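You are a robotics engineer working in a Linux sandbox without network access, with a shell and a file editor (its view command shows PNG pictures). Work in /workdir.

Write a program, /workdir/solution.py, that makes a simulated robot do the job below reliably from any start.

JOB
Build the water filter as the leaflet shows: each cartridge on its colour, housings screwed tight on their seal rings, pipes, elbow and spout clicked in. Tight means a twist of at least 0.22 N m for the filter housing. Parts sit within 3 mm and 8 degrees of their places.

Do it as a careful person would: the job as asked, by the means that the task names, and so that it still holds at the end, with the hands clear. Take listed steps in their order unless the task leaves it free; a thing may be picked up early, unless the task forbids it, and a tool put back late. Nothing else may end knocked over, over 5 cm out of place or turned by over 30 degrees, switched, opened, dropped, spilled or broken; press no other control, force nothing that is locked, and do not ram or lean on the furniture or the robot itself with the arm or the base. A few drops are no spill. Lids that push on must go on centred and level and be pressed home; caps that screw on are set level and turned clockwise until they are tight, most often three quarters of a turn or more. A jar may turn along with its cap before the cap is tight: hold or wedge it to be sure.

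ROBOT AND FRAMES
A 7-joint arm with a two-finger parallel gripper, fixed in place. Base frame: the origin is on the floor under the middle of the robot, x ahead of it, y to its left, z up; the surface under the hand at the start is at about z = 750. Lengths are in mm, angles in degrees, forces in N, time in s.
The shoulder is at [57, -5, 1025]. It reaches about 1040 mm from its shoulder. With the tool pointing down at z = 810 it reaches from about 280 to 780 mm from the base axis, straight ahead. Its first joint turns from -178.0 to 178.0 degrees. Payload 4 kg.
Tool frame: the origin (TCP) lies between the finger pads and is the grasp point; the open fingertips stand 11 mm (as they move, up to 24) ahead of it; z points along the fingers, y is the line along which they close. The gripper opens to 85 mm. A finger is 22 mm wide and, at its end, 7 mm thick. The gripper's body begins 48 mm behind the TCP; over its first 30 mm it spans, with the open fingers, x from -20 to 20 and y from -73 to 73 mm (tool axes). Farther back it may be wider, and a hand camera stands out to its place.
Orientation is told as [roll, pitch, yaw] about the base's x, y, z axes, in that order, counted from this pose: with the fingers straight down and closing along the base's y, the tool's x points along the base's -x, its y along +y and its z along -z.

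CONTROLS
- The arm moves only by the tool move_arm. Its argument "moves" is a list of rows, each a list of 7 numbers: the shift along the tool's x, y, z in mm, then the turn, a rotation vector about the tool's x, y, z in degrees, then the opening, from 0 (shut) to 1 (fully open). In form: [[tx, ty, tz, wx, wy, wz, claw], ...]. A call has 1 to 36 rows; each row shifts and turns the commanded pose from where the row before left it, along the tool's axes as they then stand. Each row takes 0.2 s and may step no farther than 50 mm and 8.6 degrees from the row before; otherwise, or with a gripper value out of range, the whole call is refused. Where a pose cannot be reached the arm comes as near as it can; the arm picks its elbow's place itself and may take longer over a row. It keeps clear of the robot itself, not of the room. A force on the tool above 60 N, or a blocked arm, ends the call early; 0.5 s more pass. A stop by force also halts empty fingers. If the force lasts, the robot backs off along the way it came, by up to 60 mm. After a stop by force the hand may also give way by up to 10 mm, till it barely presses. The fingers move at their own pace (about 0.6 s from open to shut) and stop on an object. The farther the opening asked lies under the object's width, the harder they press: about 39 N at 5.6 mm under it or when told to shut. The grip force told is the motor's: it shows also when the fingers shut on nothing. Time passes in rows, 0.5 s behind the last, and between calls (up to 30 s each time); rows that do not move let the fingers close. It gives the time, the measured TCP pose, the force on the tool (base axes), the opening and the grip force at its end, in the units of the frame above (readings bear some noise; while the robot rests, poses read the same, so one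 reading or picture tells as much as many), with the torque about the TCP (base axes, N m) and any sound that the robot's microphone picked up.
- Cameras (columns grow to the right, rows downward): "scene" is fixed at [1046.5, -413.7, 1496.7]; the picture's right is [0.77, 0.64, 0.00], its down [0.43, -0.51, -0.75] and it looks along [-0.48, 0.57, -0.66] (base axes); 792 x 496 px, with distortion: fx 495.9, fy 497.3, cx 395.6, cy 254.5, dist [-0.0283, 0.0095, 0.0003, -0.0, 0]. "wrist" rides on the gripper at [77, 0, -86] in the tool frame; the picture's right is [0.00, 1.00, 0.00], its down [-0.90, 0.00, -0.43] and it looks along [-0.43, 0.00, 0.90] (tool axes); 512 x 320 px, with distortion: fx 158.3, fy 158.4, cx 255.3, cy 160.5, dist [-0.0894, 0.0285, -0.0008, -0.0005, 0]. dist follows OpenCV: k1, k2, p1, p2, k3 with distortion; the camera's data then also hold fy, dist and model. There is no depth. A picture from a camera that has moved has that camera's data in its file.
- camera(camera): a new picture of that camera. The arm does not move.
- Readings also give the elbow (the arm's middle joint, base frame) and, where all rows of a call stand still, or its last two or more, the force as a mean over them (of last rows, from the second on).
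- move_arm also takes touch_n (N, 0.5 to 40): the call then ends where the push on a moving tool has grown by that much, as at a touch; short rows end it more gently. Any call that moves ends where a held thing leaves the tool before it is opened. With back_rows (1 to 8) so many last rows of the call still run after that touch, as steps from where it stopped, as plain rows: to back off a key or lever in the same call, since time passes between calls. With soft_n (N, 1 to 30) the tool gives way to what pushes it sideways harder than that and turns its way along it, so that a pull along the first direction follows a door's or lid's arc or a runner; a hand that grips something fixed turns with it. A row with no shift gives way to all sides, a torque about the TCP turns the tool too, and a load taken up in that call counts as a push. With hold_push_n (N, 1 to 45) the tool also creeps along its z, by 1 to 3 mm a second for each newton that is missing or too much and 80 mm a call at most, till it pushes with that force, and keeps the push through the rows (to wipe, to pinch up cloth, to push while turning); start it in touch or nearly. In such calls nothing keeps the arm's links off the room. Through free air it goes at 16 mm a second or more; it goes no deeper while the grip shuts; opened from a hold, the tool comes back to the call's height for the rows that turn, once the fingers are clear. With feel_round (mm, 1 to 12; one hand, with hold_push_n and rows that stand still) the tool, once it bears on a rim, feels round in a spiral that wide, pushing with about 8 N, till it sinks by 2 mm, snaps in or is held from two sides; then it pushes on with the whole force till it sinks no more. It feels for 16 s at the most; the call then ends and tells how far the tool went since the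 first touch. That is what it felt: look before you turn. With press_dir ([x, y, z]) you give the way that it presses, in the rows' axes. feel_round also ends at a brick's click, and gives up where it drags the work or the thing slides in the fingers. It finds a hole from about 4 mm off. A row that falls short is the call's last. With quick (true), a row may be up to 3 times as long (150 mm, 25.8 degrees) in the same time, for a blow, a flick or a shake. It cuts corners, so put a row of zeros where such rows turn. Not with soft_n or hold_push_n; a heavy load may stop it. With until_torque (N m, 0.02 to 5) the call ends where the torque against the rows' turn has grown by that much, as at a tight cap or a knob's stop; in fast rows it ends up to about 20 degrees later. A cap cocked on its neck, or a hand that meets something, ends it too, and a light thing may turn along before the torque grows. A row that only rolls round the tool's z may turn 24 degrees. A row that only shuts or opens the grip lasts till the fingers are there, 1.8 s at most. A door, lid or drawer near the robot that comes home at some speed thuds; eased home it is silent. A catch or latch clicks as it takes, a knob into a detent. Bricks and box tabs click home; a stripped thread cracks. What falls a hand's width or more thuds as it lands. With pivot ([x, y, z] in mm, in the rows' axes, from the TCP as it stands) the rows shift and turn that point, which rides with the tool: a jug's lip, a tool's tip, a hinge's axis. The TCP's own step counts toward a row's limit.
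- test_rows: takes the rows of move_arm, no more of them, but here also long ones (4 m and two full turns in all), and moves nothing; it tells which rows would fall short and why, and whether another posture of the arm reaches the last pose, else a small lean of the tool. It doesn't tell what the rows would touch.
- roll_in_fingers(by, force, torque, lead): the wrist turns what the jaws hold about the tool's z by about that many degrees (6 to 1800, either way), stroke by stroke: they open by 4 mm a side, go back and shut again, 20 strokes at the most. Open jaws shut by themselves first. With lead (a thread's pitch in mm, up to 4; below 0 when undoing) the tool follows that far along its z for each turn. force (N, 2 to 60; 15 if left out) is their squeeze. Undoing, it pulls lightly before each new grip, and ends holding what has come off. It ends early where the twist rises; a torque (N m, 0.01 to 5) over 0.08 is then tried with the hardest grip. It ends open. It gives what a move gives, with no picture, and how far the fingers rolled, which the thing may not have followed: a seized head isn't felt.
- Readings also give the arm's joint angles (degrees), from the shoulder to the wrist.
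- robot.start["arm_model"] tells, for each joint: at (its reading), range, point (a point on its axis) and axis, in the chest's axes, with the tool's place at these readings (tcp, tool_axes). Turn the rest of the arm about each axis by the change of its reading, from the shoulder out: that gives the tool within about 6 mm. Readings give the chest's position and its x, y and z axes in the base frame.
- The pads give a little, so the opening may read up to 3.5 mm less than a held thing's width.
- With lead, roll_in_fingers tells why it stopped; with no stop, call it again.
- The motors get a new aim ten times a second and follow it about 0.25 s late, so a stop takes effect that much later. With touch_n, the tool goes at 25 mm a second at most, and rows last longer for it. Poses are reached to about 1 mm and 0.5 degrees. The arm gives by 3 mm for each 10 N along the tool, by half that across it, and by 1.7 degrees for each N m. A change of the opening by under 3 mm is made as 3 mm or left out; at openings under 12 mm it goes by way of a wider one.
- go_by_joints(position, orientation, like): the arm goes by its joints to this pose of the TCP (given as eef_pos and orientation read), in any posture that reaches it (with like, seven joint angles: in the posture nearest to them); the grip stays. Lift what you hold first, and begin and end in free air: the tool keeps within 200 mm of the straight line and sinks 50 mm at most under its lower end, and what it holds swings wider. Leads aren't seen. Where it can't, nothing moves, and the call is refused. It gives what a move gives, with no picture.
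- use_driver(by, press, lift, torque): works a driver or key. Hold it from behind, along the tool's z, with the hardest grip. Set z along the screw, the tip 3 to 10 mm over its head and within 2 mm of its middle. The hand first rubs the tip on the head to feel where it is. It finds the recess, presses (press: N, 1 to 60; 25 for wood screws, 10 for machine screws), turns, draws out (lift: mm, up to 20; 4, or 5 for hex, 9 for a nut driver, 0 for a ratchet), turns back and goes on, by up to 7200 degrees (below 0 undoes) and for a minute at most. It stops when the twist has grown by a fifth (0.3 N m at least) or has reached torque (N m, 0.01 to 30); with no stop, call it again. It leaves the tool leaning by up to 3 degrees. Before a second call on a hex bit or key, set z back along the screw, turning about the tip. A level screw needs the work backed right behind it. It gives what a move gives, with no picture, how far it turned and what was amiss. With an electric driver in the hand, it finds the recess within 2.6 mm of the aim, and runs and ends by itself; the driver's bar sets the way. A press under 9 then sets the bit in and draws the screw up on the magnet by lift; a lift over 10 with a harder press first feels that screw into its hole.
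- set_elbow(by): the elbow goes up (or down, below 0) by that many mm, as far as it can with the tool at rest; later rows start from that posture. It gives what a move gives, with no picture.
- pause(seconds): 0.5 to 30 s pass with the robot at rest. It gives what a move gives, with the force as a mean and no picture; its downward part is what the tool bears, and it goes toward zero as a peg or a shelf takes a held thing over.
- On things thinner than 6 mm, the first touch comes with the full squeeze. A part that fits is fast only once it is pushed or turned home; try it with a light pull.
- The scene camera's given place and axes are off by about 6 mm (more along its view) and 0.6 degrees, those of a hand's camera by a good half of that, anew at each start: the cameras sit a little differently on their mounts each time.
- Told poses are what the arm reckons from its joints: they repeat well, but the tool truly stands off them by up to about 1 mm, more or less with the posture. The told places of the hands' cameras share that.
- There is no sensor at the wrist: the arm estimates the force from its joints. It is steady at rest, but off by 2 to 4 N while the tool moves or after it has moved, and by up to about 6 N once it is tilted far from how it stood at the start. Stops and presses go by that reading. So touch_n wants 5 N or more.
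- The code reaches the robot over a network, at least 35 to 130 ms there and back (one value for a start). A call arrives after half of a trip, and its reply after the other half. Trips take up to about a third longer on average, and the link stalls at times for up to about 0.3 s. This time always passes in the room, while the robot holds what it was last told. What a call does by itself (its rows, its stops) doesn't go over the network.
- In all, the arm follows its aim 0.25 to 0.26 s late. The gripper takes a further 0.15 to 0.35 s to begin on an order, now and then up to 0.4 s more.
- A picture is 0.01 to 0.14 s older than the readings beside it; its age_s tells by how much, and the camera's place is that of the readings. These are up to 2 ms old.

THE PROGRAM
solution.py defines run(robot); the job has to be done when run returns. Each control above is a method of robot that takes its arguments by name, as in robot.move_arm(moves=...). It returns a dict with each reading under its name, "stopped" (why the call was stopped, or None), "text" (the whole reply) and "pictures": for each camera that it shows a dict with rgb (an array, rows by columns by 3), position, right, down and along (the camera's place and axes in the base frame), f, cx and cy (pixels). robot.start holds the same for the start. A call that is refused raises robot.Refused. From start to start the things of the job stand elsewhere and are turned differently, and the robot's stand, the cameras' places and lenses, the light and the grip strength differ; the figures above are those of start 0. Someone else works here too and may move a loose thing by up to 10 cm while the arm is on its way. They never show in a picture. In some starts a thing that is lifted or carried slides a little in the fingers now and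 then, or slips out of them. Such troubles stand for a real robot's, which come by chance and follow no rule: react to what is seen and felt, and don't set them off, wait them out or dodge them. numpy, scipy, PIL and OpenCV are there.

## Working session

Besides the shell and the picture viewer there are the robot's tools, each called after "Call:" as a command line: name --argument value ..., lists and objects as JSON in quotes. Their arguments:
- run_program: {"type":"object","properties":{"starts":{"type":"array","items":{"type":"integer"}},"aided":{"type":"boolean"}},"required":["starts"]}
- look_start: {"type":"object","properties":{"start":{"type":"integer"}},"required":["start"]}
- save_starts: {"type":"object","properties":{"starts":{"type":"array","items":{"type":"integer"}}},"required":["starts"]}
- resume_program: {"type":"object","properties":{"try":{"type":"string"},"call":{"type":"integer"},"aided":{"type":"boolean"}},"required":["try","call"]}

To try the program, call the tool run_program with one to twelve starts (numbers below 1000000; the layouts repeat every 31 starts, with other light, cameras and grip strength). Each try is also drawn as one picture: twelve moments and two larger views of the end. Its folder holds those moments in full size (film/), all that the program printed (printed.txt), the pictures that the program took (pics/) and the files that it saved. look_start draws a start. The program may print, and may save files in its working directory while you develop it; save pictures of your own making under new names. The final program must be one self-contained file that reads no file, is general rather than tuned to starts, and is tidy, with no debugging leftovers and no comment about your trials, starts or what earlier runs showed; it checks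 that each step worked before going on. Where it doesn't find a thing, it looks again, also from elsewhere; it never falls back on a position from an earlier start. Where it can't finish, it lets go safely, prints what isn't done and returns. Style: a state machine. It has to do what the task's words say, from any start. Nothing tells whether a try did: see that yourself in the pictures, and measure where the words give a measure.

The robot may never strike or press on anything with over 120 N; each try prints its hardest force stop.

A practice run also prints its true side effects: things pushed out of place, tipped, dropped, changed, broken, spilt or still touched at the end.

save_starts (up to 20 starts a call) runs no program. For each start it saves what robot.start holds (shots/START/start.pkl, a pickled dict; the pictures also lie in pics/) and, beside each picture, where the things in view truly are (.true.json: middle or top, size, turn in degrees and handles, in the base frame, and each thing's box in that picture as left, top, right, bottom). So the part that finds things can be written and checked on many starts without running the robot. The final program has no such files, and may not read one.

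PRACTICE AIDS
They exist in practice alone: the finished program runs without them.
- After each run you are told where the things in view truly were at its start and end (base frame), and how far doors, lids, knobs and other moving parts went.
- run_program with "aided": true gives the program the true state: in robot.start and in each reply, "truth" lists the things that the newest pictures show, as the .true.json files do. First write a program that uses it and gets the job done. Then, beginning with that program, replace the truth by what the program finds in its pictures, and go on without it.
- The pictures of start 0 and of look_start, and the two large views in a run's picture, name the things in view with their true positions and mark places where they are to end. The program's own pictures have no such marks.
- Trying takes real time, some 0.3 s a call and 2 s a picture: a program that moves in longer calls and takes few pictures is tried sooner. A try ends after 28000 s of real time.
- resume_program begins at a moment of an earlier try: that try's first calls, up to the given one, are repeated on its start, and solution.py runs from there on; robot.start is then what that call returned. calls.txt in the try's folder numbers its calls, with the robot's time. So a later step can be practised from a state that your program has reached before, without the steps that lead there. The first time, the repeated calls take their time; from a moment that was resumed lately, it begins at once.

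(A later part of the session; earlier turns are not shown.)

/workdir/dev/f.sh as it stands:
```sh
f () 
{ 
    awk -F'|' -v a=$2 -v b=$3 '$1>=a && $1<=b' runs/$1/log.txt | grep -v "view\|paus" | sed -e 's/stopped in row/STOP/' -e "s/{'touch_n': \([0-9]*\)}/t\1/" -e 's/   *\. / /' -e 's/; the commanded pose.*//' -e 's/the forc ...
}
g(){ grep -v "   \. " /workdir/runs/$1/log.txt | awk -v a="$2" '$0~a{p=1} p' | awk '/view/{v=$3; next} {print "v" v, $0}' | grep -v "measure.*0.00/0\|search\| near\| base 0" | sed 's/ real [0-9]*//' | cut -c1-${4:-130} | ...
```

```bash
cd /workdir; cat src/g_kinds.py
```

```text
# ---------------------------------------------------------------------------------------------- kinds of parts

Grasp = namedtuple('Grasp', 'pose width opening cost leeway', defaults=[0.0])  # pose: the tool in the part's frame
Handle = namedtuple('Handle', 'point axis width endwise cost', defaults=[False, 0.0])  # a rod, to be pinched across or by its ends
Effort = namedtuple('Effort', 'skews play leeway')  # how widely grasps are sought, the fingers' play, and the safety margin given up
Rest = namedtuple('Rest', 'orientation period')  # a way to lie, and the yaw after which that looks the same


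def pinches(closing, width, lows, tilts, depths=(11,), at=(0, 0), play=10.0, cost=0.0):
    """Grasps on an upright line of a part, closing along the bearing `closing`.

    The pads touch the line from a height in `lows` upward and pass it by one of `depths`; the tool leans by one of
    `tilts` from straight down.
    """
    across, side = heading(closing), heading(closing + 90)
    grasps = {}
    for low, tilt, depth, roll in product(lows, tilts, depths, (1, -1)):
        sine, cosine = np.sin(np.radians(abs(tilt))), np.cos(np.radians(tilt))
        ahead = min(depth - 11 * cosine, 12 * sine)
        entry = max(-ahead * sine / max(cosine, 1e-3), (ahead * cosine - 11) / max(sine, 1e-3))
        toward = side if tilt >= 0 else -side
        approach = sine * toward - cosine * Z
        tip = np.array([*at, low - entry]) + ahead * toward
        tool = pose(np.array([np.cross(roll * across, approach), roll * across, approach]).T, tip - fingertip(width) * approach)
        grasps[low, tilt, round(ahead), roll] = Grasp(tool, width, width + play, cost + 0.25 * max(0, 9 - depth))
    return list(grasps.values())


def prods(width, point, line=0, tilts=(0, 10, -10, 20, -20, 30, -30), play=0.0, cost=0.0):
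    """Ways to bear on a point from above with the lowest edges of the fingertips, which run along the bearing `line`."""
    tools = [pointing(point, line + side, tilt) @ shift(11 * np.sign(tilt), 0, -fingertip(width)) for side in (90, -90) for tilt in tilts]
    return [Grasp(tool, width, width + play, cost) for tool in tools]


@dataclass(eq=False)
class Kind:
    name: str
    shape: Shape
    count: int
    twins: list  # turns that leave the part looking the same
    rests: list
    grasps: list
    pushes: tuple = ()  # ways to press the part home
    handles: tuple = ()
    swivels: bool = False  # it can be turned in its socket

    def __post_init__(self):
        self.round = len(self.twins) > 2
        self.grasps = self.fitting(self.grasps)

    def fitting(self, grasps):
        """The grasps in which the open fingers clear the part."""
        return [grasp for grasp in grasps
                if box_distance(finger_boxes(grasp.opening), apply(inverse(grasp.pose), self.shape.skin)).min() > 1.5]

    def squared(self, T):
        """Of a part's twin poses, the one nearest to its listed way of lying."""
        if self.round:
            return T @ turn(Z, np.degrees(np.arctan2(-T[2, 0], T[2, 1])))
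        return max((T @ twin for twin in self.twins), key=lambda each: each[2, 1])

    def nearest_rest(self, T):
        return max(self.rests, key=lambda rest: rest.orientation[2, :3] @ T[2, :3])

    def lying(self, T, floor):
        """The pose in which the part comes to rest when it is let go at T."""
        T = self.squared(T)
        orientation = pose(T[:3, :3]) @ aligning(self.nearest_rest(T).orientation[2, :3], T[2, :3])
        return shift(*apply(T, self.shape.middle)[:2], 0) @ resting(self.shape, orientation, floor)

    def grasps_for(self, T, effort):
        """The standard grasps, and those on the handles that suit the way the part lies, skewed about the handles' axes."""
        grasps, down = [], -T[2, :3]
        for handle, sense, skew in product(self.handles, (1, -1), effort.skews):
            if abs(down @ handle.axis) < 0.75 and not (skew and handle.endwise):
                level = unit(np.cross(down, handle.axis))
                line = sense * (level if handle.endwise else np.array(handle.axis, float))
                under = unit(down - line * (down @ line)) if not handle.endwise else unit(np.cross(handle.axis, level))
                frame = pose(np.array([np.cross(under, line), under, line]).T, handle.point) @ turn(Z, skew)
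                for tilt, depth in product((35, 45, 60, 75, 90)[:5 if sense > 0 else 4], (3.5, 6.5) if skew else DEPTHS[:2]):
                    half = min(11, depth / max(np.sin(np.radians(2 * tilt)), 1e-3))
                    pinched = pinches(0, handle.width, (-half,), (tilt,), (depth,), play=8 if skew else 10, cost=handle.cost + 0.8 + abs(skew) / 20)
                    grasps += [grasp._replace(pose=frame @ grasp.pose) for grasp in pinched if grasp.pose[1, 0] < 0.3]
        return [grasp._replace(opening=min(grasp.opening, grasp.width + effort.play), leeway=effort.leeway)
                for grasp in self.grasps + self.fitting(grasps)]


def turns(count):
    return [turn(Z, 360 * k / count) for k in range(count)]


UPRIGHT, UPSIDE_DOWN = np.eye(4), turn(X, 180)
LEANS = np.arange(0, 91, 15)
BOTH_WAYS = np.arange(-90, 91, 15)
DEPTHS = (4.5, 6.5, 11)
RING_WALL = (26.65, 0)
SKEWS = (0, 7, -7, 14, -14, 25, -25)
PLAIN, SKEWED, CRAMPED = Effort((0,), 14, 0.0), Effort(SKEWS, 14, 0.0), Effort(SKEWS, 5, 1.2)

PIPES = Kind('pipe', PIPE, 2, turns(2), [Rest(UPRIGHT, 180), Rest(turn(X, 90), 360), Rest(UPSIDE_DOWN, 180)],
             pinches(0, 56, (19,), LEANS, DEPTHS) + pinches(90, 15.8, (19,), (-30, -15, 0, 15, 30), at=(20, 0), cost=5),
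             prods(33, (0, 0, 37), play=6),
             [Handle((0, 0, 23), X, 56, True)] + [Handle((x, 0, 10), Z, 15.8) for x in (-20, 20)]
             + [Handle((x, 0, 18.5), Z, 37, True) for x in (-20, 20)])
ELBOWS = Kind('elbow', ELBOW, 1, turns(1), [Rest(turn(X, 90), 360), Rest(turn(X, -90), 360), Rest(UPRIGHT, 360), Rest(UPSIDE_DOWN, 360)],
              pinches(90, 15.8, (19,), (-45, -30, -15, 0, 15, 30, 45))
              + pinches(0, 36.9, (20,), BOTH_WAYS, DEPTHS, at=(-10.5, 0), cost=0.3),
              [push for line in (0, 45, 90, 135) for push in prods(0, (0, 0, 37), line)],
              [Handle((0, 0, 9), Z, 15.8), Handle((0, 0, 15), Z, 15.8), Handle((-21, 0, 29), X, 15),
               Handle((0, 0, 18.5), Z, 37, True), Handle((-10.5, 0, 29), X, 36.9, True)], swivels=True)
SPOUTS = Kind('spout', SPOUT, 1, turns(1), [Rest(turn(Y, 92.4), 360), Rest(turn(Y, -92.4), 360), Rest(UPRIGHT, 360)],
              [grasp for depth, cost in ((4.5, 1.6), (6.5, 0.6), (8.5, 0), (11, 0))
               for grasp in pinches(90, 18, (20,), BOTH_WAYS, (depth,), cost=cost)]
              + pinches(90, 10, (60,), BOTH_WAYS, DEPTHS, play=14, cost=0.5) + pinches(90, 10, (80,), BOTH_WAYS, DEPTHS, play=14, cost=1)
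              + pinches(0, 10, (80, 100), BOTH_WAYS, play=14, cost=1),
              [grasp._replace(width=0) for closing in range(0, 180, 30) for grasp in pinches(closing, 10, (43,), BOTH_WAYS, play=14)],
              [Handle((0, 0, 25), Z, 18)] + [Handle((0, 0, z), Z, 10) for z in (60, 90)]
              + [Handle(np.add(a, b) / 2, unit(np.subtract(b, a)), width, cost=width / 2.5)
                 for a, b, width in zip(HOOK, HOOK[1:], (13, 14, 10, 17, 16, 11))],
              swivels=True)
RINGS = Kind('seal ring', RING, 3, turns(24), [Rest(UPRIGHT, 1)],
             pinches(0, 6.8, (0.7,), (0,), at=RING_WALL, play=14)
             + pinches(0, 6.8, (1.3,), (0,), at=RING_WALL, play=14, cost=0.5)
             + pinches(0, 6.8, (2.0,), (-12, 12), (6,), at=RING_WALL, play=14, cost=2))
CARTRIDGES = [Kind(name, shape, 1, turns(24) + [shift(0, 0, 100) @ turn(X, 180) @ twin for twin in turns(24)],
                   [Rest(UPRIGHT, 1), Rest(turn(X, 90), 180)],
                   pinches(0, 38.6, (75,), LEANS, play=14) + pinches(0, 38.6, (45,), (75, 90), play=14)
                   + pinches(0, 38.6, (75,), (45, 60, 90), (4,)) + pinches(0, 38.6, (45,), (90,), (4,)))
              for name, shape in (('sediment cartridge', SEDIMENT), ('carbon cartridge', CARBON), ('mineral cartridge', MINERAL))]
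HOUSINGS = Kind('housing', HOUSING, 3, turns(24), [Rest(UPRIGHT, 1), Rest(turn(X, 90), 360)],
                pinches(0, 33.8, (113,), (0, 10, 20), play=14) + pinches(0, 33.8, (115,), (30, 38, 45, 52, 60), play=14)
                + pinches(0, 53.6, (60,), (60, 75, 90), (5, 11), play=12, cost=1),
                handles=[Handle((0, 0, 30), Z, 53.6, cost=1), Handle((0, 0, 75), Z, 53.6), Handle((0, 0, 117), Z, 33.8, cost=2)])
KINDS = [HOUSINGS, *CARTRIDGES, RINGS, PIPES, ELBOWS, SPOUTS]

# Ways to press on a ring that stands high on its +x side: round the neck, and outside the neck's rim.
STRADDLES = [push for line in (0, 30, -30, 60, -60, 90) for push in prods(49.5, (0, 0, 5), line, play=14.5, cost=abs(line) / 30)]
WIPES = ([Grasp(about((25.2, 0, 16), turn(Y, -lean)) @ push.pose, 0, 0, cost, 1.0)
          for lean, cost in ((18, 0), (12, 3)) for push in prods(0, (32.2, 0, 16), 0, [0])]
         + prods(0, (32.2, 0, 16), 0, (0, 10, -10, 20, -20), cost=6)
         + prods(0, (25.6, 0, 16), 90, (10, -10), cost=6) + prods(0, (26.3, 0, 16), 90, (20, -20), cost=6))
```

```bash
cd /workdir; cat src/i_plan.py
```

```text
# ---------------------------------------------------------------------------------------------- planning

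SAFE_Z = TRAY_Z + 145  # the hand and its load travel above this height, and so above every loose part
STAND_OFF = 45.0       # the hand comes at a grasp along its fingers from this far
REGRASP = 3.0          # the cost of putting a part down and taking one anew
WOBBLE = 9.0           # the cost of plugging the spout in by its thin pipe, which turns in the fingers
DETOUR = 16.0          # the cost taken for the rest of a way that is not worked out yet

Load = namedtuple('Load', 'shape pose width')  # pose: the part in the tool frame
Place = namedtuple('Place', 'pose rise seat', defaults=[20.0, False])  # rise: how far the way up from it must be free
Hold = namedtuple('Hold', 'cost twin')
Route = namedtuple('Route', 'cost place')
Stroke = namedtuple('Stroke', 'cost grasp tools')
Transfer = namedtuple('Transfer', 'cost thing grasp twin place')
NO_HOLD, NO_ROUTE, NO_TRANSFER = Hold(np.inf, None), Route(np.inf, None), Transfer(np.inf, None, None, None, None)


class Room:
    """The free space round the hand and its load."""

    def __init__(self, scene, kinematics, *without):
        self.scene, self.kinematics = scene, kinematics
        self.points = scene.obstacles(*without)

    def hand_gap(self, tool, width):
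        """How much room the hand has to spare; negative if it is too near to something."""
        boxes = hand_boxes(width)
        corners = apply(tool, box_corners(boxes))
        gaps = (corners[..., 2] - self.scene.floor(corners)).min(1)
        if (gaps > BOX_MARGINS).all():
            near = apply(inverse(tool), self.points[self.points[:, 2] > corners[..., 2].min() - HORIZON])
            near = near[((near > boxes[:, 0].min(0) - HORIZON) & (near < boxes[:, 1].max(0) + HORIZON)).all(1)]
            gaps = np.minimum(gaps, box_distance(boxes, near))
        return min((gaps - BOX_MARGINS).min(), HORIZON)

    def above(self, tool, width, load=None, extra=0.0):
        """The pose raised to the travelling height, and drawn in if it is then out of reach."""
        points = box_corners(hand_boxes(width)).reshape(-1, 3)
        if load:
            points = np.vstack([points, apply(load.pose, load.shape.skin[::5])])
        return self.kinematics.within_reach(raised(tool, max(0.0, SAFE_Z - apply(tool, points)[:, 2].min()) + extra))

    def overhead(self, tool, width, load=None):
        """The same, but raised further where something tall is near."""
        for extra in range(0, 240, 15):
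            high = self.above(tool, width, load, extra)
            if self.hand_gap(high, width) > 10 and not (load and load.shape.gap(high @ load.pose, self.points) < 8):
                return high
        raise Trouble('there is no free way')

    def access(self, shape, tool, grasp, rise):
        """The cost of taking or leaving a part with the tool there: open along the fingers, and upward with the part."""
        gap = self.hand_gap(tool, grasp.opening)
        if gap < -grasp.leeway:
            return np.inf
        back, lifted = backed(tool, STAND_OFF), raised(tool, rise)
        high_back, high = self.above(back, grasp.opening), self.above(lifted, grasp.width)
        if self.kinematics.solve(high_back, back, tool, lifted, high) is None:
            return np.inf
        way_in = [tool] + straight(tool, back, 23) + straight(back, raised(high_back, 40), 30)
        own = np.vstack([apply(inverse(T) @ tool @ inverse(grasp.pose), shape.skin[::3]) for T in way_in])
        if (box_distance(hand_boxes(grasp.opening), own[own[:, 2] < fingertip(grasp.opening)]) < OWN_MARGINS).any():
            return np.inf
        for T in straight(tool, back, 23) + straight(back, high_back) + straight(tool, lifted, 35) + straight(lifted, high):
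            gap = min(gap, self.hand_gap(T, grasp.opening))
            if gap < -grasp.leeway:
                return np.inf
        return 1.5 * float(ramp(gap, 4, 0)) + 4 * max(-gap, 0.0)

    def hold(self, kind, place, grasp, twins=None):
        """The cheapest of the twin ways to hold a part at a place by a grasp; one that swivels fits its seat any way round."""
        options, twins = [], [(twin, 0.0) for twin in twins or kind.twins]
        if place.seat and kind.swivels:
            twins += [(turn(Z, yaw), REGRASP + abs(yaw) / 120) for yaw in range(-165, 181, 15) if yaw]
        for twin, extra in twins:
            tool = place.pose @ twin @ grasp.pose
            stretch = self.kinematics.stretch(np.array([tool, raised(tool, place.rise)])).max()
            lean = angle_between(tool[:3, 2], -Z)
            joints = self.kinematics.solve(tool) if lean < 70 and stretch < self.kinematics.span else None
            if joints is not None:
                strain = ramp(stretch, self.kinematics.span - 25, self.kinematics.span) + abs(joints[0, 2]) / 60
                strain += self.scene.mistrust(tool)
                options.append(Hold(extra + (lean / 45) ** 2 + 0.7 * (joints[0, 6] / 160) ** 2 + strain, twin))
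        best = NO_HOLD
        for cost, twin in sorted(options, key=lambda option: option.cost):
            if cost < best.cost:
                cost += self.access(kind.shape, place.pose @ twin @ grasp.pose, grasp, place.rise)
                best = Hold(cost, twin) if cost < best.cost else best
        return best

    def nudges(self, point, radius):
        """Tool poses with the closed fingertips at a point on a rod's axis, from the lowest and steepest onward."""
        tools = [pointing(point + rise * Z, bearing(point) + side, lean) @ shift(11 * np.sign(lean), 0, -fingertip(0))
                 for rise, lean, side in product((-5, 0, 0.4 * radius), (0, 20, 35, 50), (0, 35, -35, 70, -70))]
        return [tool for tool in tools if self.kinematics.solve(tool) is not None and self.hand_gap(tool, 0) > 0]

    def sweep(self, thing, tool, way, length):
        """Both ends of a level stroke through a tool pose that pushes a part along; None if there is no room for it."""
        starts = (shift(-back * way) @ tool for back in range(12, 50, 4))
        start = next((T for T in starts if box_distance(hand_boxes(0), apply(inverse(T), thing.skin)).min() > 3), None)
        if start is None:
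            return None
        end, grasp = shift((length + 4) * way) @ start, Grasp(inverse(thing.pose) @ start, 0, 0, 0)
        path = [start, *straight(start, end, 10), backed(end, STAND_OFF)]
        free = self.kinematics.solve(start, end) is not None and all(self.hand_gap(T, 0) > 0 for T in path)
        return (start, end) if free and self.access(thing.kind.shape, start, grasp, 0.0) < np.inf else None

    def free_spots(self, kind, count, away_from=None):
        """The roomiest places, well apart, where a part can be put down."""
        spots = self.scene.ground
        spots = spots[(np.abs(np.hypot(*spots[:, :2].T) - 540) < 180)]
        if away_from is not None:
            spots = spots[np.linalg.norm(spots[:, :2] - away_from[:2], axis=1) > 190]
        tall = self.points[self.points[:, 2] > TRAY_Z + 12]
        room = np.minimum(KDTree(tall[:, :2]).query(spots[:, :2])[0], 140)
        flat = KDTree(self.points[:, :2]).query(spots[:, :2])[0]
        room = np.where(flat > min(kind.shape.reach + 6, 45), room + 0.2 * np.minimum(flat, 80), 0)
        chosen = []
        while len(chosen) < count and room.size and room.max() > 50:
            chosen.append(spots[room.argmax()])
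            room[np.linalg.norm(spots - chosen[-1], axis=1) < 90] = 0
        return chosen

    def parking_places(self, kind, T, count, away_from=None):
        """Stops for a part that is now turned like T: each lists where it comes to rest, then where else it may be let go.

        A round part that lies can also be stood up, and one on its head laid down; one on a single stem must be laid down.
        """
        rest, ways = kind.nearest_rest(T), []
        topples = kind.swivels and rest.orientation is UPRIGHT
        if not topples:
            as_held = rest.orientation @ aligning(T[2, :3], rest.orientation[2, :3])
            ways += [(yaw, [(rest.orientation, 0), (as_held, 2)]) for yaw in np.arange(0, rest.period, 45)]
        if topples or rest.orientation is UPSIDE_DOWN:
            sides = [other.orientation for other in kind.rests if abs(other.orientation[2, 2]) < 0.5]
            ways += [(yaw, [(side, 0), (side, 8)]) for side in sides for yaw in range(0, 360, 45)]
        if kind.round and rest.orientation is not UPRIGHT:
            ways.append((0, [(UPRIGHT, 0)]))
        stops = [[Place(shift(*spot[:2], 0) @ turn(Z, yaw) @ resting(kind.shape, orientation, spot[2] + drop)) for orientation, drop in way]
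                 for spot, (yaw, way) in product(self.free_spots(kind, count, away_from), ways)]
        return [stop for stop in stops if kind.shape.gap(stop[0].pose, self.points) > 4]


class Planner:
    """Chooses the next transfer that brings a part nearer to its goal: directly, by way of a new grasp, or after
    another part has been moved out of the way."""

    def __init__(self, scene, kinematics):
        self.scene, self.kinematics = scene, kinematics
        self.failed = []  # (kind, grasp) of picks that went wrong

    def room(self, *without):
        return Room(self.scene, self.kinematics, *without)

    def doubt(self, kind, grasp):
        return 2.5 * sum(kind is other and np.abs(untwist(inverse(bad.pose) @ grasp.pose)).max() < 8 for other, bad in self.failed)

    def lift(self, thing):
        """How far a part goes straight up to come free of what it stands in or over."""
        if thing.kind is HOUSINGS and self.scene.over_base(thing.middle) and thing.pose[2, 2] > 0.9:
            return max(TRAY_Z + DECK + 105 - thing.pose[2, 3], 20.0)
        return 40.0 if thing.kind is SPOUTS else 20.0

    def starts(self, thing, grasps, *without):
        """How each grasp can take the part where it is."""
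        room, place = self.room(thing, *without), Place(thing.pose, self.lift(thing))
        return [room.hold(thing.kind, place, grasp) for grasp in grasps]

    def ease(self, thing, *without):
        grasps = thing.kind.grasps
        return min(hold.cost + grasp.cost for grasp, hold in zip(grasps, self.starts(thing, grasps, *without)))

    def cheapest(self, thing, grasps, starts, routes):
        options = [Transfer(hold.cost + grasp.cost + route.cost + self.doubt(thing.kind, grasp), thing, grasp, hold.twin, route.place)
                   for grasp, hold, route in zip(grasps, starts, routes) if np.isfinite(hold.cost + route.cost)]
        return min(options, key=lambda transfer: transfer.cost, default=NO_TRANSFER)

    @staticmethod
    def route(room, kind, place, grasp, onward=0.0):
        cost, twin = room.hold(kind, place, grasp)
        return NO_ROUTE if twin is None else Route(cost + onward, place._replace(pose=place.pose @ twin))

    def by_way_of(self, room, kind, grasps, routes, stops, usable, limit=np.inf):
        """The routes, bettered for the usable grasps by leaving the part at a stop and taking it anew."""
        better = list(routes)
        takers = sorted(zip(kind.grasps, routes), key=lambda pair: pair[0].cost + pair[1].cost)
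        for stop in stops:
            onward = limit
            for grasp, route in takers:
                if grasp.cost + route.cost < onward:
                    onward = min(onward, room.hold(kind, stop[0], grasp).cost + grasp.cost + route.cost)
            for i, (k, place) in product(usable, enumerate(stop)):
                if onward + REGRASP + k < better[i].cost:
                    better[i] = min(better[i], self.route(room, kind, place, grasps[i], onward + REGRASP + k), key=lambda r: r.cost)
        return better

    def aside(self, thing, away_from, effort=PLAIN):
        """The transfer that takes a part to a free spot."""
        room, grasps = self.room(thing), thing.kind.grasps_for(thing.pose, effort)
        starts = self.starts(thing, grasps)
        usable = [i for i, hold in enumerate(starts) if hold.twin is not None]
        stops = room.parking_places(thing.kind, thing.pose, 2, away_from)
        routes = self.by_way_of(room, thing.kind, grasps, [NO_ROUTE] * len(grasps), stops, usable, 0.0)
        return self.cheapest(thing, grasps, starts, routes)

    def neighbours(self, thing, point):
        """The other loose parts, from the nearest to a point onward."""
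        return sorted((other for other in self.scene.things if other is not thing and not other.mounted),
                      key=lambda other: np.linalg.norm(other.middle[:2] - point[:2]))

    def plan(self, thing, goal):
        transfers = (self.plan_with(thing, goal, effort) for effort in (PLAIN, SKEWED, CRAMPED))
        return next((transfer for transfer in transfers if transfer is not NO_TRANSFER), NO_TRANSFER)

    def plan_with(self, thing, goal, effort):
        kind, room, grasps = thing.kind, self.room(thing), thing.kind.grasps_for(thing.pose, effort)
        routes = [self.route(room, kind, goal, grasp, WOBBLE * (kind is SPOUTS and grasp.width < 12)) for grasp in kind.grasps]
        routes += [NO_ROUTE] * (len(grasps) - len(routes))
        for other, height in product(self.neighbours(thing, goal.pose[:3, 3]), np.linspace(0, goal.rise, 3)):
            gap = kind.shape.distance(apply(inverse(raised(goal.pose, height)), other.skin)).min()
            if gap < (120 if all(route is NO_ROUTE for route in routes) else 1):
                return self.aside(other, goal.pose[:3, 3], effort)
        starts = self.starts(thing, grasps)
        best = self.cheapest(thing, grasps, starts, routes)
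        if best.cost > (REGRASP + 2) * (2 if kind.swivels else 1):
            usable = [i for i, hold in enumerate(starts) if hold.twin is not None]
            parked = self.by_way_of(room, kind, grasps, routes, room.parking_places(kind, thing.pose, 3), usable, DETOUR)
            best = self.cheapest(thing, grasps, starts, parked)
        return self.after_clearing(thing, grasps, routes, best)

    def push(self, thing, home, pushes, twins=None):
        """The best way to press a part home, and the tool's pose once it is there."""
        room = self.room(thing)
        options = [(room.hold(thing.kind, Place(home), push, twins), push) for push in pushes]
        hold, push = min(options, key=lambda option: option[0].cost + option[1].cost)
        if hold.twin is None:
            raise Trouble(f'the {thing.kind.name} cannot be pressed')
        return push, home @ hold.twin @ push.pose

    def swivel(self, thing, angle):
        """The grasp, and the tool's poses, that turn a seated part by as much of an angle as one stroke can."""
        room, best = self.room(thing), Stroke(np.inf, None, None)
        for grasp, whole in product(thing.kind.grasps_for(thing.pose, SKEWED), (angle, angle - 360 * np.sign(angle))):
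            cost = grasp.cost + abs(whole) / 120
            if cost < best.cost:
                cost += room.hold(thing.kind, Place(thing.pose, 0.0), grasp).cost
            if cost < best.cost:
                tools = [thing.pose @ turn(Z, part) @ grasp.pose for part in np.linspace(0, whole, 2 + int(abs(whole) / 6))]
                free = list(takewhile(lambda T: self.kinematics.solve(tools[0], T) is not None and room.hand_gap(T, grasp.width) > 0, tools))
                while len(free) > 1 and np.isinf(room.access(thing.kind.shape, free[-1], grasp, 0.0)):
                    free.pop()
                left = abs(whole) * (len(tools) - len(free)) / (len(tools) - 1)
                cost += (left > 0) * (REGRASP + left / 15)
                best = Stroke(cost, grasp, free) if len(free) > 1 and cost < best.cost else best
        if best.grasp is None:
            raise Trouble(f'the {thing.kind.name} cannot be turned')
        return best

    def shove(self, thing):
        """The ends of the stroke that is likely to push a part to where it is easiest to take; None if there is none."""
        kind, room, best = thing.kind, self.room(thing), Stroke(np.inf, None, None)
        tall, ground = KDTree(room.points[room.points[:, 2] > TRAY_Z + 12, :2]), KDTree(self.scene.ground[:, :2])
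        for point, radius in kind.shape.knots():
            point = apply(thing.pose, point)
            lever, tools = point - thing.middle, room.nudges(point, radius)
            for way, length in product(map(heading, range(0, 360, 30)), (25, 50, 75)):
                angle = np.degrees(np.cross(lever, length * way)[2] / (lever @ lever + (0.6 * kind.shape.reach) ** 2))
                pushed = shift(length * way) @ about(point, turn(Z, angle)) @ thing.pose
                after = Thing(kind, kind.lying(pushed, self.scene.floor(point + length * way)))
                gaps = np.minimum(tall.query(after.skin[:, :2])[0], HORIZON)
                cost = length / 40 + 12 * (gaps < 4).mean() - gaps.min() / 10 + max(np.hypot(*after.middle[:2]) - 750, 0) / 25
                if abs(angle) < 50 and cost < best.cost and ground.query(after.middle[:2])[0] < 25:
                    ends = next(filter(None, (room.sweep(thing, tool, way, length) for tool in tools)), None)
                    cost += min(self.ease(after, thing), DETOUR) + self.scene.mistrust(ends[0]) if ends else np.inf
                    best = Stroke(cost, None, ends) if cost < best.cost else best
        return best.tools

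    def after_clearing(self, thing, grasps, routes, best):
        """The first move of a cheaper plan that takes neighbours out of the way, if there is one."""
        if best.cost < REGRASP:
            return best
        near, routes = self.neighbours(thing, thing.middle)[:4], [route._replace(cost=min(route.cost, DETOUR)) for route in routes]

        def cost_without(*group):
            return self.cheapest(thing, grasps, self.starts(thing, grasps, *group), routes).cost

        ideal, plain = cost_without(*near), cost_without()
        for group in (group for size in (1, 2, 3) for group in combinations(near, size)):
            if ideal + REGRASP * len(group) < min(best.cost, plain):
                cost = cost_without(*group) + REGRASP * (len(group) - 1)
                if cost + REGRASP < min(best.cost, plain):
                    clearing = min((self.aside(other, thing.middle) for other in group), key=lambda transfer: transfer.cost)
                    best = min(best, clearing._replace(cost=cost + clearing.cost), key=lambda transfer: transfer.cost)
        return best
```

```bash
cd /workdir; . dev/f.sh; g 033_start12432 "plan pipe seat yaw -180" 70 170
```

```text
v 118|182  plan pipe seat yaw -180 cost 0.3 w56 gc0.0 lean 15>15 r 735>796
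v 118|182 PICK 0 pipe
v35 123|191  measure pipe 0.98/231 moved [0.1 -0.2 0.0] at [331.3 662.0 771.2] up [-0.13, 0.02, 0.99]
v35 128|199 CARRY 0 pipe
v36 130|200  inhand 0.95/99    [1.0 -0.6 -0.2 -0.0 -0.8 -0.4]
v36 133|211 SEAT 0 pipe
v37 135|212  inhand 0.84/100    [0.2 0.1 -0.1 0.1 1.0 0.0]
v38 138|214  inhand 0.92/102    [0.2 0.1 -0.0 0.1 1.3 -0.1]
v38 155|236 CHECK 0 pipe
v40 161|241  atseat 0.79/179 [-0.0 -0.0 0.9 0.7 -0.5 0.0]
v40 161|241 NEXT_STEP 1 pipe
v40 161|241 LOCATE 1 pipe
v42 168|249  measure pipe 0.79/123 moved [-0.2 -0.2 0.0] at [508.4 520.6 773.2] up [-0.0, 0.0, -1.0]
v42 168|249 PLAN 1 pipe
v42 168|249  plan pipe park cost 20.4 w56 gc1.4 lean 0>0 r 727>644
v42 168|249 PICK 1 pipe
v43 173|260  measure pipe 0.79/232 moved [0.2 -0.1 -0.0] at [508.5 520.5 773.2] up [0.0, 0.0, -1.0]
v43 178|268 CARRY 1 pipe
v44 180|269  inhand 0.84/121    [-0.4 -0.3 -0.0 -0.4 -1.1 0.1]
v44 180|269 DROP 1.0
v44 186|285 PRINT CARRY: the pipe slipped out of the fingers
v44 186|285 RECOVER 1 pipe
v44 187|286 SURVEY 1 pipe
v54 219|322  measure spout 0.55/399 moved [0.2 -0.3 -0.0] at [854.8 236.9 762.4] up [-0.96, 0.27, 0.1]
v54 219|322  measure pipe 0.00/231 moved [0.0 0.0 0.0] at [508.9 519.4 792.9] up [0.01, 0.02, -1.0]
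v56 225|332  atseat 0.22/152 [0.2 -0.0 7.1 0.6 1.6 -0.4]
v56 225|332 NEXT_STEP 1 pipe
v56 225|332 LOCATE 1 pipe
v58 232|343  measure pipe 0.89/126 moved [0.4 -0.5 -0.3] at [115.6 633.0 768.2] up [-0.0, 0.0, -1.0]
v58 232|343 PLAN 1 pipe
v58 232|343  plan pipe park cost 20.4 w56 gc1.4 lean 0>0 r 643>644
v58 232|343 PICK 1 pipe
v59 237|354  measure pipe 0.91/235 moved [0.4 -0.2 0.1] at [115.9 632.8 768.3] up [-0.0, 0.0, -1.0]
v59 242|362 CARRY 1 pipe
v60 244|363  inhand 0.87/120    [-0.0 -0.5 0.4 -0.1 -1.2 0.1]
v60 247|372 SET_DOWN 1 pipe
v61 249|373  inhand 0.92/121    [0.1 0.0 -0.1 0.3 -0.2 0.1]
v61 259|386 LOCATE 1 pipe
v63 267|393  measure pipe 0.86/123 moved [0.7 0.2 0.0] at [115.5 633.9 768.2] up [0.0, 0.0, -1.0]
v63 267|393 PLAN 1 pipe
v63 267|393  plan pipe park cost 20.4 w56 gc1.4 lean 0>0 r 644>644
v63 267|393 PICK 1 pipe
v64 272|404  measure pipe 0.89/234 moved [0.2 -0.3 0.1] at [115.7 633.7 768.3] up [-0.0, 0.0, -1.0]
v64 277|412 CARRY 1 pipe
v65 279|413  inhand 0.90/120    [-0.1 -0.5 0.3 0.2 -1.2 0.2]
v65 282|422 SET_DOWN 1 pipe
v66 284|423  inhand 0.87/121    [-0.1 -0.1 0.1 -0.1 0.3 -0.5]
v66 294|436 LOCATE 1 pipe
v68 302|443  measure pipe 0.88/123 moved [0.8 1.0 0.0] at [115.8 635.3 768.2] up [0.0, 0.0, -1.0]
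v68 302|443 PLAN 1 pipe
v68 302|443  plan pipe park cost 20.4 w56 gc1.4 lean 0>0 r 645>644
v68 302|443 PICK 1 pipe
v69 307|455  measure pipe 0.91/237 moved [0.1 -0.2 0.1] at [115.9 635.1 768.3] up [-0.0, 0.0, -1.0]
v69 312|463 CARRY 1 pipe
v70 314|464  inhand 0.86/123    [0.1 -0.4 -0.5 0.5 -2.3 0.9]
v70 317|472 SET_DOWN 1 pipe
v71 319|474  inhand 0.85/123    [-0.1 -0.1 0.2 0.1 -0.1 0.2]
v71 329|486 LOCATE 1 pipe
v73 337|494  measure pipe 0.84/122 moved [0.5 0.2 0.0] at [115.8 634.5 768.2] up [-0.0, 0.0, -1.0]
v73 337|494 PLAN 1 pipe
v73 337|494  plan pipe park cost 20.4 w56 gc1.4 lean 0>0 r 644>644
v73 337|494 PICK 1 pipe
v74 342|505  measure pipe 0.84/231 moved [0.3 -0.2 0.0] at [116.1 634.3 768.3] up [-0.0, 0.0, -1.0]
v74 347|513 CARRY 1 pipe
v75 349|514  inhand 0.89/120    [-0.2 -0.3 0.3 -0.4 -1.7 0.1]
v75 352|523 SET_DOWN 1 pipe
v76 354|524  inhand 0.90/118    [-0.1 -0.1 0.2 0.4 0.1 0.2]
v76 362|534 LOCATE 1 pipe
v78 370|543  measure pipe 0.89/122 moved [0.3 0.6 0.0] at [115.5 633.9 768.2] up [0.0, 0.0, -1.0]
v78 370|543 PLAN 1 pipe
```

```bash
cd /workdir; cat src/c_parts.py; cat src/d_w_search.py
```

```text
# ---------------------------------------------------------------------------------------------- the kit

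TABLE_Z, TRAY_Z = 749.7, 754.7

# The base's frame lies under its middle, with x from IN to OUT and the sockets on the -y side.
DECK, SOCKET_TOP, NECK_TOP = 36.0, 50.0, 53.0
BASE_HALF = np.array([155.0, 64.0])
PIPE_SEATS, INLET, OUTLET = ((-42.5, -42), (42.5, -42)), (-132, -42), (132, -42)
NECKS = ((-85, 22), (0, 22), (85, 22))
STEM, STEM_RADIUS = 11.7, 4.2

PORTS = ([post(DECK, SOCKET_TOP, 8.6, BLUE, 4.6, (x + dx, y)) for x, y in PIPE_SEATS for dx in (-20, 20)]
         + [post(DECK, SOCKET_TOP, 8.5, GREY, 4.9, at) for at in (INLET, OUTLET)]
         + [post(DECK, NECK_TOP, 23.5, WHITE, 20.1, at) for at in NECKS])
BASE = Shape(PORTS + [post(DECK, DECK + 0.1, port.bore, SHADE, at=port.start[:2]) for port in PORTS], backdrop=WHITE,
             blocks=[np.vstack([lattice(np.linspace(-155, 155, 45), np.linspace(-64, 64, 19), [DECK])]
                               + [outline(*BASE_HALF, z, 7) for z in (0, 9, 18, 27)])])
NECK_PIECES = [np.array([(*at, z) + 30 * heading(angle) for angle in range(0, 360, 20) for z in (DECK, NECK_TOP)]) for at in NECKS]

# The tray's frame lies on its floor, with the rails for the rings on the -y side.
TRAY_HALF, RAIL_TOP, HOLDER = np.array([370.0, 160.0]), 9.4, (325, 124.5)
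STANDS = ([post(0, 11, 8.5, SLATE, 4.8, at) for at in ((-245, 115), (-205, 115), (-245, 45), (-205, 45), (-305, 95))]
          + [post(0, 36, 13.5, SLATE, 10.5, HOLDER)])
TRAY = Shape(STANDS + [Rod((x - 31, y, 7), (x + 31, y, 7), 2, SLATE) for x in (-95, 0, 95) for y in (-104, -72)]
             + [Rod((-368, y, 4), (368, y, 4), 3, SLATE) for y in (-158, 158)]
             + [Rod((x, -158, 4), (x, 158, 4), 3, SLATE) for x in (-368, 368)])

# The leaflet's frame lies on the table under the middle of its lower edge; it leans back toward +y.
LEAFLET_HALF, LEAFLET_LENGTH, LEAFLET_LEAN = 210.0, 297.0, turn(X, -27)
LEAFLET = apply(LEAFLET_LEAN, lattice(np.linspace(-LEAFLET_HALF, LEAFLET_HALF, 43), [0], np.linspace(0, LEAFLET_LENGTH, 31)))
LEAFLET_STAND = lattice(np.linspace(-214, 214, 23), np.linspace(8, 190, 10), [3])

# Each part's frame lies at its lowest point, with z up as it is mounted.
PIPE = Shape([rod for x in (-20, 20) for rod in (post(0, STEM, STEM_RADIUS, PALE, at=(x, 0)),
                                                post(STEM, 34, 7.9, PALE, at=(x, 0)), post(34, 37, 6.6, PALE, at=(x, 0)))]
             + [Rod((-13, 0, 29.2), (13, 0, 29.2), 6.2, BLUE)])
ELBOW = Shape([post(0, STEM, STEM_RADIUS, GREY), post(STEM, 34, 7.9, GREY), post(34, 37, 6.6, GREY),
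               Rod((0, 0, 29), (-25.5, 0, 29), 7, GREY), Rod((-25.5, 0, 29), (-29, 0, 29), 7.9, RED)])
HOOK = [(0, -y, z) for y, z in ((0, 118), (5.5, 130), (17, 137), (39, 137), (47.5, 131.5), (50.5, 121), (50.5, 108))]
SPOUT = Shape([post(0, 12, STEM_RADIUS, CHROME), post(12, 33, 8.9, CHROME), post(33, 39, 8.4, CHROME), post(39, 42, 6.4, CHROME),
               post(42, 118, 4.8, CHROME)] + [Rod(start, end, 4.8, CHROME) for start, end in zip(HOOK, HOOK[1:])])
SPOUT_FEET = np.array([(0, 0, 13, 10), (*HOOK[1], 4.8), (*HOOK[-2], 4.8)])  # the balls that it lies on: middles and radii
RING = Shape([post(0.4, 4.6, 29, RED, 24.3)])
SEDIMENT, CARBON = Shape([post(0, 100, 19.2, PALE, 4.6)]), Shape([post(0, 100, 19.2, BLACK)])
MINERAL = Shape([post(low, high, 19.2, colour, 4.6) for low, high, colour in ((8, 91, GREEN), (99, 100, GREEN), (0, 8, CLEAR), (91, 99, CLEAR))])
HOUSING = Shape([post(0, 8, 27.6, BLUE, 24.5), post(8, 99.5, 26.8, CLEAR, 24.5), post(99.5, 103.5, 27.4, BLUE),
                 post(103.5, 127, 16.9, BLUE)])


# ---------------------------------------------------------------------------------------------- searching

Marks = namedtuple('Marks', 'points colour wanted weight', defaults=[1.0])
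Guess = namedtuple('Guess', 'score pose')


class Evidence:
    """How well the views agree that a colour is at the places of a level grid, at any height."""

    LEVEL, COARSE = 6.0, 4

    def __init__(self, views, centre, half, step=3.0, unseen=()):
        """unseen: for some colours, the evidence at places that no view shows; it is none for the others."""
        self.views, self.step, self.unseen = views, step, dict(unseen)
        self.cells = int(np.ceil(2 * half / step / self.COARSE))
        self.size = self.cells * self.COARSE
        self.corner = np.asarray(centre)[:2] - step * (self.size - 1) / 2
        self.known = {}

    def layer(self, colour, level):
        if (colour, level) not in self.known:
            ticks = (np.arange(self.cells) * self.COARSE + (self.COARSE - 1) / 2) * self.step
            points = lattice(ticks + self.corner[0], ticks + self.corner[1], [level * self.LEVEL]).reshape(self.cells, -1, 3)
            total, weight = np.zeros((2, self.size, self.size), np.float32)
            for view in self.views:
                nearness = (300 / np.linalg.norm(points - view.pose[:3, 3], axis=2)) ** 4
                fine = cv2.resize(np.dstack([view.project(points), nearness]).astype(np.float32), (self.size, self.size))
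                trust = fine[..., 2] * view.shows(fine[..., :2])
                total += trust * view.sample(view.match[colour], fine[..., :2])
                weight += trust
            self.known[colour, level] = (total + 1e-3 * self.unseen.get(colour, 0)) / (weight + 1e-3)
        return self.known[colour, level]

    def scores(self, pattern, yaw):
        """How well a pattern of marks, turned by yaw, fits with its origin at each place of the grid."""
        score = np.ones((self.size, self.size), np.float32)
        for marks in pattern:
            total = np.zeros_like(score)
            points = apply(turn(Z, yaw), marks.points) / [self.step, self.step, self.LEVEL]
            for i, j, level in np.rint(points).astype(int):
                to, source = (tuple(slice(max(0, k), max(0, self.size + min(0, k))) for k in (sign * i, sign * j)) for sign in (-1, 1))
                total[to] += self.layer(marks.colour, level)[source]
            share = np.clip(total / len(points), 0, 1)
            score *= (share if marks.wanted else 1 - share) ** marks.weight
        return score

    def search(self, pattern, yaws, count=1, apart=20.0):
        """The best guesses, some way apart, for the pattern's pose."""
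        best, best_yaw = np.zeros((2, self.size, self.size), np.float32)
        for yaw in yaws:
            score = self.scores(pattern, yaw)
            best_yaw[score > best] = yaw
            best = np.maximum(best, score)
        guesses = []
        for _ in range(count):
            i, j = np.unravel_index(best.argmax(), best.shape)
            place = shift(*(self.corner + self.step * np.array([i, j])), 0) @ turn(Z, best_yaw[i, j])
            guesses.append(Guess(float(best[i, j]), place))
            cv2.circle(best, (int(j), int(i)), int(apart / self.step), 0, -1)
        return guesses


def thinned(points, count):
    """A few of the points, spread out evenly."""
    chosen, gap = [], np.linalg.norm(points - points.mean(0), axis=1)
    for _ in range(min(count, len(points))):
        chosen.append(points[gap.argmax()])
        gap = np.minimum(gap, np.linalg.norm(points - chosen[-1], axis=1)) if len(chosen) > 1 else np.linalg.norm(points - chosen[0], axis=1)
    return np.array(chosen)


def pattern_of(shape, rest, around):
    """Marks for a shape that rests in a pose: its colours within it, and another colour round it."""
    cores = {}
    for rod, core in zip(shape.rods, shape.cores):
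        if rod.colour != CLEAR and not (shape is HOUSING and rod.bore):
            cores.setdefault(rod.colour, []).append(apply(rest, core))
    pattern = [Marks(thinned(np.vstack(lines), 20), colour, True) for colour, lines in cores.items()]
    main = max(pattern, key=lambda marks: len(marks.points))
    ticks = np.arange(-shape.reach - 15, shape.reach + 15, 2.0)
    plane = lattice(ticks, ticks, [np.median(main.points[:, 2])])
    gap = KDTree(apply(rest, shape.skin)[:, :2]).query(plane[:, :2])[0]
    outside = shape.distance(apply(inverse(rest), plane)) > 0
    border = thinned(plane[(gap > 8) & (gap < 11) & outside], 20)
    sides = np.array_split(border[np.argsort(np.arctan2(border[:, 1], border[:, 0]))], 4)
    return pattern + [Marks(side, around, True, 0.25) for side in sides]


def resting(shape, orientation, floor):
    """The shape's pose when it rests in an orientation on a floor, with its middle over the origin."""
    lowest = apply(orientation, shape.skin)[:, 2].min()
    return shift(*-apply(orientation, shape.middle)[:2], floor - lowest) @ orientation


def best_views(views, points, count):
    """The views that show most of the points, from nearest by."""
    shares = {view: view.shows(view.project(points[None])).mean() for view in views}
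    showing = [view for view in views if shares[view] > 0.25]
    return sorted(showing, key=lambda view: np.linalg.norm(view.pose[:3, 3] - points.mean(0)) / np.sqrt(shares[view]))[:count]
```

```bash
cd /workdir; cat dev/t35.py; sed -n 1,60p dev/lv.py; ls runs/033_start12432/v | grep -v "^[0-9]" | head -40 | tr '\n' ' '
```

```text
exec(open('/workdir/dev/lv.py').read().split("if __name__")[0])
for run,v in (('032_start24815',73),('032_start24815',79),('032_start24815',113),('032_start24802',86),('032_start24802',81),('032_start24801',80)):
    sc,kin,part,d=lscene(run,f'plan{v}'); V=[lv(run,n) for n in (v-1,v)]; t=time.time()
    fit=sc.reconsider(part,V); part.pose=fit.pose; print(run,v,'%.2f'%fit.support,fit.pose[2,:3],part.middle,'%.1fs'%(time.time()-t))
    at=INLET if part.kind is ELBOWS else PIPE_SEATS[1]; goal=Place(sc.base@shift(*at,38.3),27,True); pl=Planner(sc,kin)
    for k in range(4):
        t=time.time(); tr=pl.plan(part,goal)
        if tr.thing is None: print('   NONE'); break
        A=tr.thing.pose@tr.twin@tr.grasp.pose; B=tr.place.pose@tr.grasp.pose
        print('   ',tr.thing.kind.name,'seat' if tr.place.seat else 'park','cost %.1f w%d gc%.1f lean %d>%d'%(tr.cost,tr.grasp.width,tr.grasp.cost,angle_between(A[:3,2],-Z),angle_between(B[:3,2],-Z)),tr.place.pose[2,:3],'%.1fs'%(time.time()-t))
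        if tr.place.seat: break
        tr.thing.pose=tr.thing.kind.lying(tr.place.pose,sc.floor(tr.place.pose[:3,3]))
exec(open('/workdir/dev/lib.py').read())
def lv(run,n):
    d=pickle.load(open(f'/workdir/runs/{run}/v/{n}.pkl','rb')); v=mkview(d,d['white'] if int(run[:3])>14 else None); v.n=n; return v
def lscene(run,name):
    d=pickle.load(open(f'/workdir/runs/{run}/v/{name}.pkl','rb')); sc=Scene(); sc.base,sc.tray,sc.leaflet,sc.ground=d['base'],d['tray'],d['leaflet'],d['ground']
    sc.things=[Thing(KINDS[k],T,m) for k,T,m in d['things']]; kin=Kinematics.__new__(Kinematics); kin.__dict__=d['kin']; return sc,kin,(sc.things[d['part']] if d['part'] is not None else None),d
if __name__=='__main__' and len(sys.argv)>2 and sys.argv[1].isdigit():
    # lv.py cols run:n[:half[:x,y,z]] ...   crop round the step's part with its believed pose
    ims=[]
    for a in sys.argv[2:]:
        r,n,*k=a.split(':'); v=lv(r,n); d=v.d
        if k and k[0]=='f': im=cv2.convertScaleAbs(v.rgb[:,:,::-1],alpha=1.3)
        else:
            if 'load' in d: sh,T=KINDS[d['load'][0]].shape,v.tool@d['load'][1]
            else: kk,T=d['things'][d['part'] or 0]; sh=KINDS[kk].shape
            c=apply(T,sh.middle) if len(k)<2 else np.array(k[1].split(','),float)
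            im=overlay(v,[(sh,T)] if len(k)<2 else [],c,float(k[0]) if k else sh.reach*1.6,n=330,gain=1.2)
        cv2.putText(im,a[4:],(5,15),0,0.45,(0,0,255),1); ims.append(im)
    cv2.imwrite('/workdir/dev/z.png',mont(ims,int(sys.argv[1])))
plan103.pkl plan108.pkl plan113.pkl plan118.pkl plan123.pkl plan128.pkl plan133.pkl plan138.pkl plan143.pkl plan148.pkl plan153.pkl plan158.pkl plan163.pkl plan168.pkl plan18.pkl plan34.pkl plan42.pkl plan58.pkl plan63.pkl plan68.pkl plan73.pkl plan78.pkl plan83.pkl plan88.pkl plan93.pkl plan98.pkl step0.pkl step1.pkl 
```

```bash
cd /workdir; cat dev/t8.py; cat dev/ed.py; cat dev/mk.sh
```

```text
# offline: can a part that was dropped at a random place be taken?  t8.py seed n [kinds]
exec(open('/workdir/dev/lv.py').read().split("if __name__")[0])
rng=np.random.default_rng(int(sys.argv[1])); N=int(sys.argv[2]); ks=[int(k) for k in sys.argv[3:]] or range(13)
ALL=lambda order:[(PIPES,a,PLUGGED) for a in PIPE_SEATS]+[(ELBOWS,INLET,PLUGGED)]+[(RINGS,a,SLIPPED_ON) for a in NECKS]+[(k,a,LOWERED_IN) for k,a in zip(order,NECKS)]+[(HOUSINGS,a,SCREWED_ON) for a in NECKS]+[(SPOUTS,OUTLET,PLUGGED)]
bad=[]
for it in range(N):
    run=rng.choice(['017_start109','017_start115','017_start119','015_start37','015_start53','016_start39','016_start32']); k=rng.choice(ks)
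    sc,kin,_,d=lscene(run,'step0'); steps=ALL(CARTRIDGES)
    for kind,at,S in steps[:k]:
        th=sc.loose(kind)[0]; th.mounted=True; th.pose=sc.base@shift(*at,S.home)
    kind,at,S=steps[k]; th=sc.loose(kind)[rng.integers(len(sc.loose(kind)))]; goal=Place(sc.base@shift(*at,S.release),S.rise,True); a=th.middle.copy(); room=Room(sc,kin,th)
    for _ in range(200):
        p=a+(goal.pose[:3,3]-a)*rng.uniform()+rng.normal(0,70 if kind.round and kind is not RINGS else 35,3); rest=kind.rests[-1] if kind.round else kind.rests[1] if kind is PIPES else kind.rests[rng.integers(2)]
        deck=sc.over_base(p,-15); fl=TRAY_Z+DECK if deck else float(sc.floor(p))
        th.pose=shift(*p[:2],0)@resting(kind.shape,turn(Z,rng.uniform(0,360))@rest.orientation,fl+0.3)
        if kind.shape.gap(th.pose,room.points)>0 and (th.skin[:,2]-sc.floor(th.skin)).min()>0 and apply(inverse(sc.tray),p)[1]>-190 and apply(inverse(sc.leaflet),p)[1]<-10: break
    P=Planner(sc,kin); t0=time.time(); o=''; T0=th.pose; where=apply(inverse(sc.base),th.middle)[:2].round().tolist(); r=np.hypot(*p[:2])
    snap=[(t.pose,t.mounted) for t in sc.things]
    for n in range(6):
        tr=P.plan(th,goal)
        if tr is NO_TRANSFER: o+='NONE'; break
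        o+='%s%s ' %(tr.thing.kind.name[:2],'!' if tr.place.seat else '')
        if tr.place.seat: break
        tr.thing.pose=tr.thing.kind.lying(tr.place.pose,sc.floor(apply(tr.place.pose,tr.thing.kind.shape.middle)))
    if '!' not in o or n>2: print(run[4:],k,kind.name[:7],where,'deck'*int(deck),'r%d yaw%d'%(r,wrap(bearing(T0[:3,2])-bearing(sc.base[:3,0]))),o,'t%.0f'%(time.time()-t0),flush=True)
    if '!' not in o: bad.append((run,k,snap,sc.things.index(th)))
print('failed',len(bad),'of',N); pickle.dump(bad,open('/tmp/bad%s.pkl'%sys.argv[1],'wb'))
def sub(f,a,b,n=1):
    f='/workdir/'+f if '/' in f else '/workdir/src/'+f+'.py'
    s=open(f).read(); assert s.count(a)>=1,(f,a[:80]); open(f,'w').write(s.replace(a,b) if n==0 else s.replace(a,b,n))
def between(f,a,b,new):
    """replace from marker a up to (not including) marker b"""
    f='/workdir/'+f if '/' in f else '/workdir/src/'+f+'.py'
    s=open(f).read(); i=s.index(a); j=s.index(b,i+1) if b else len(s); open(f,'w').write(s[:i]+new+s[j:])
#!/bin/bash
cd /workdir; cat src/[a-z]_*.py dev/hooks.py "$@" > solution.py; python3 -m py_compile solution.py
```

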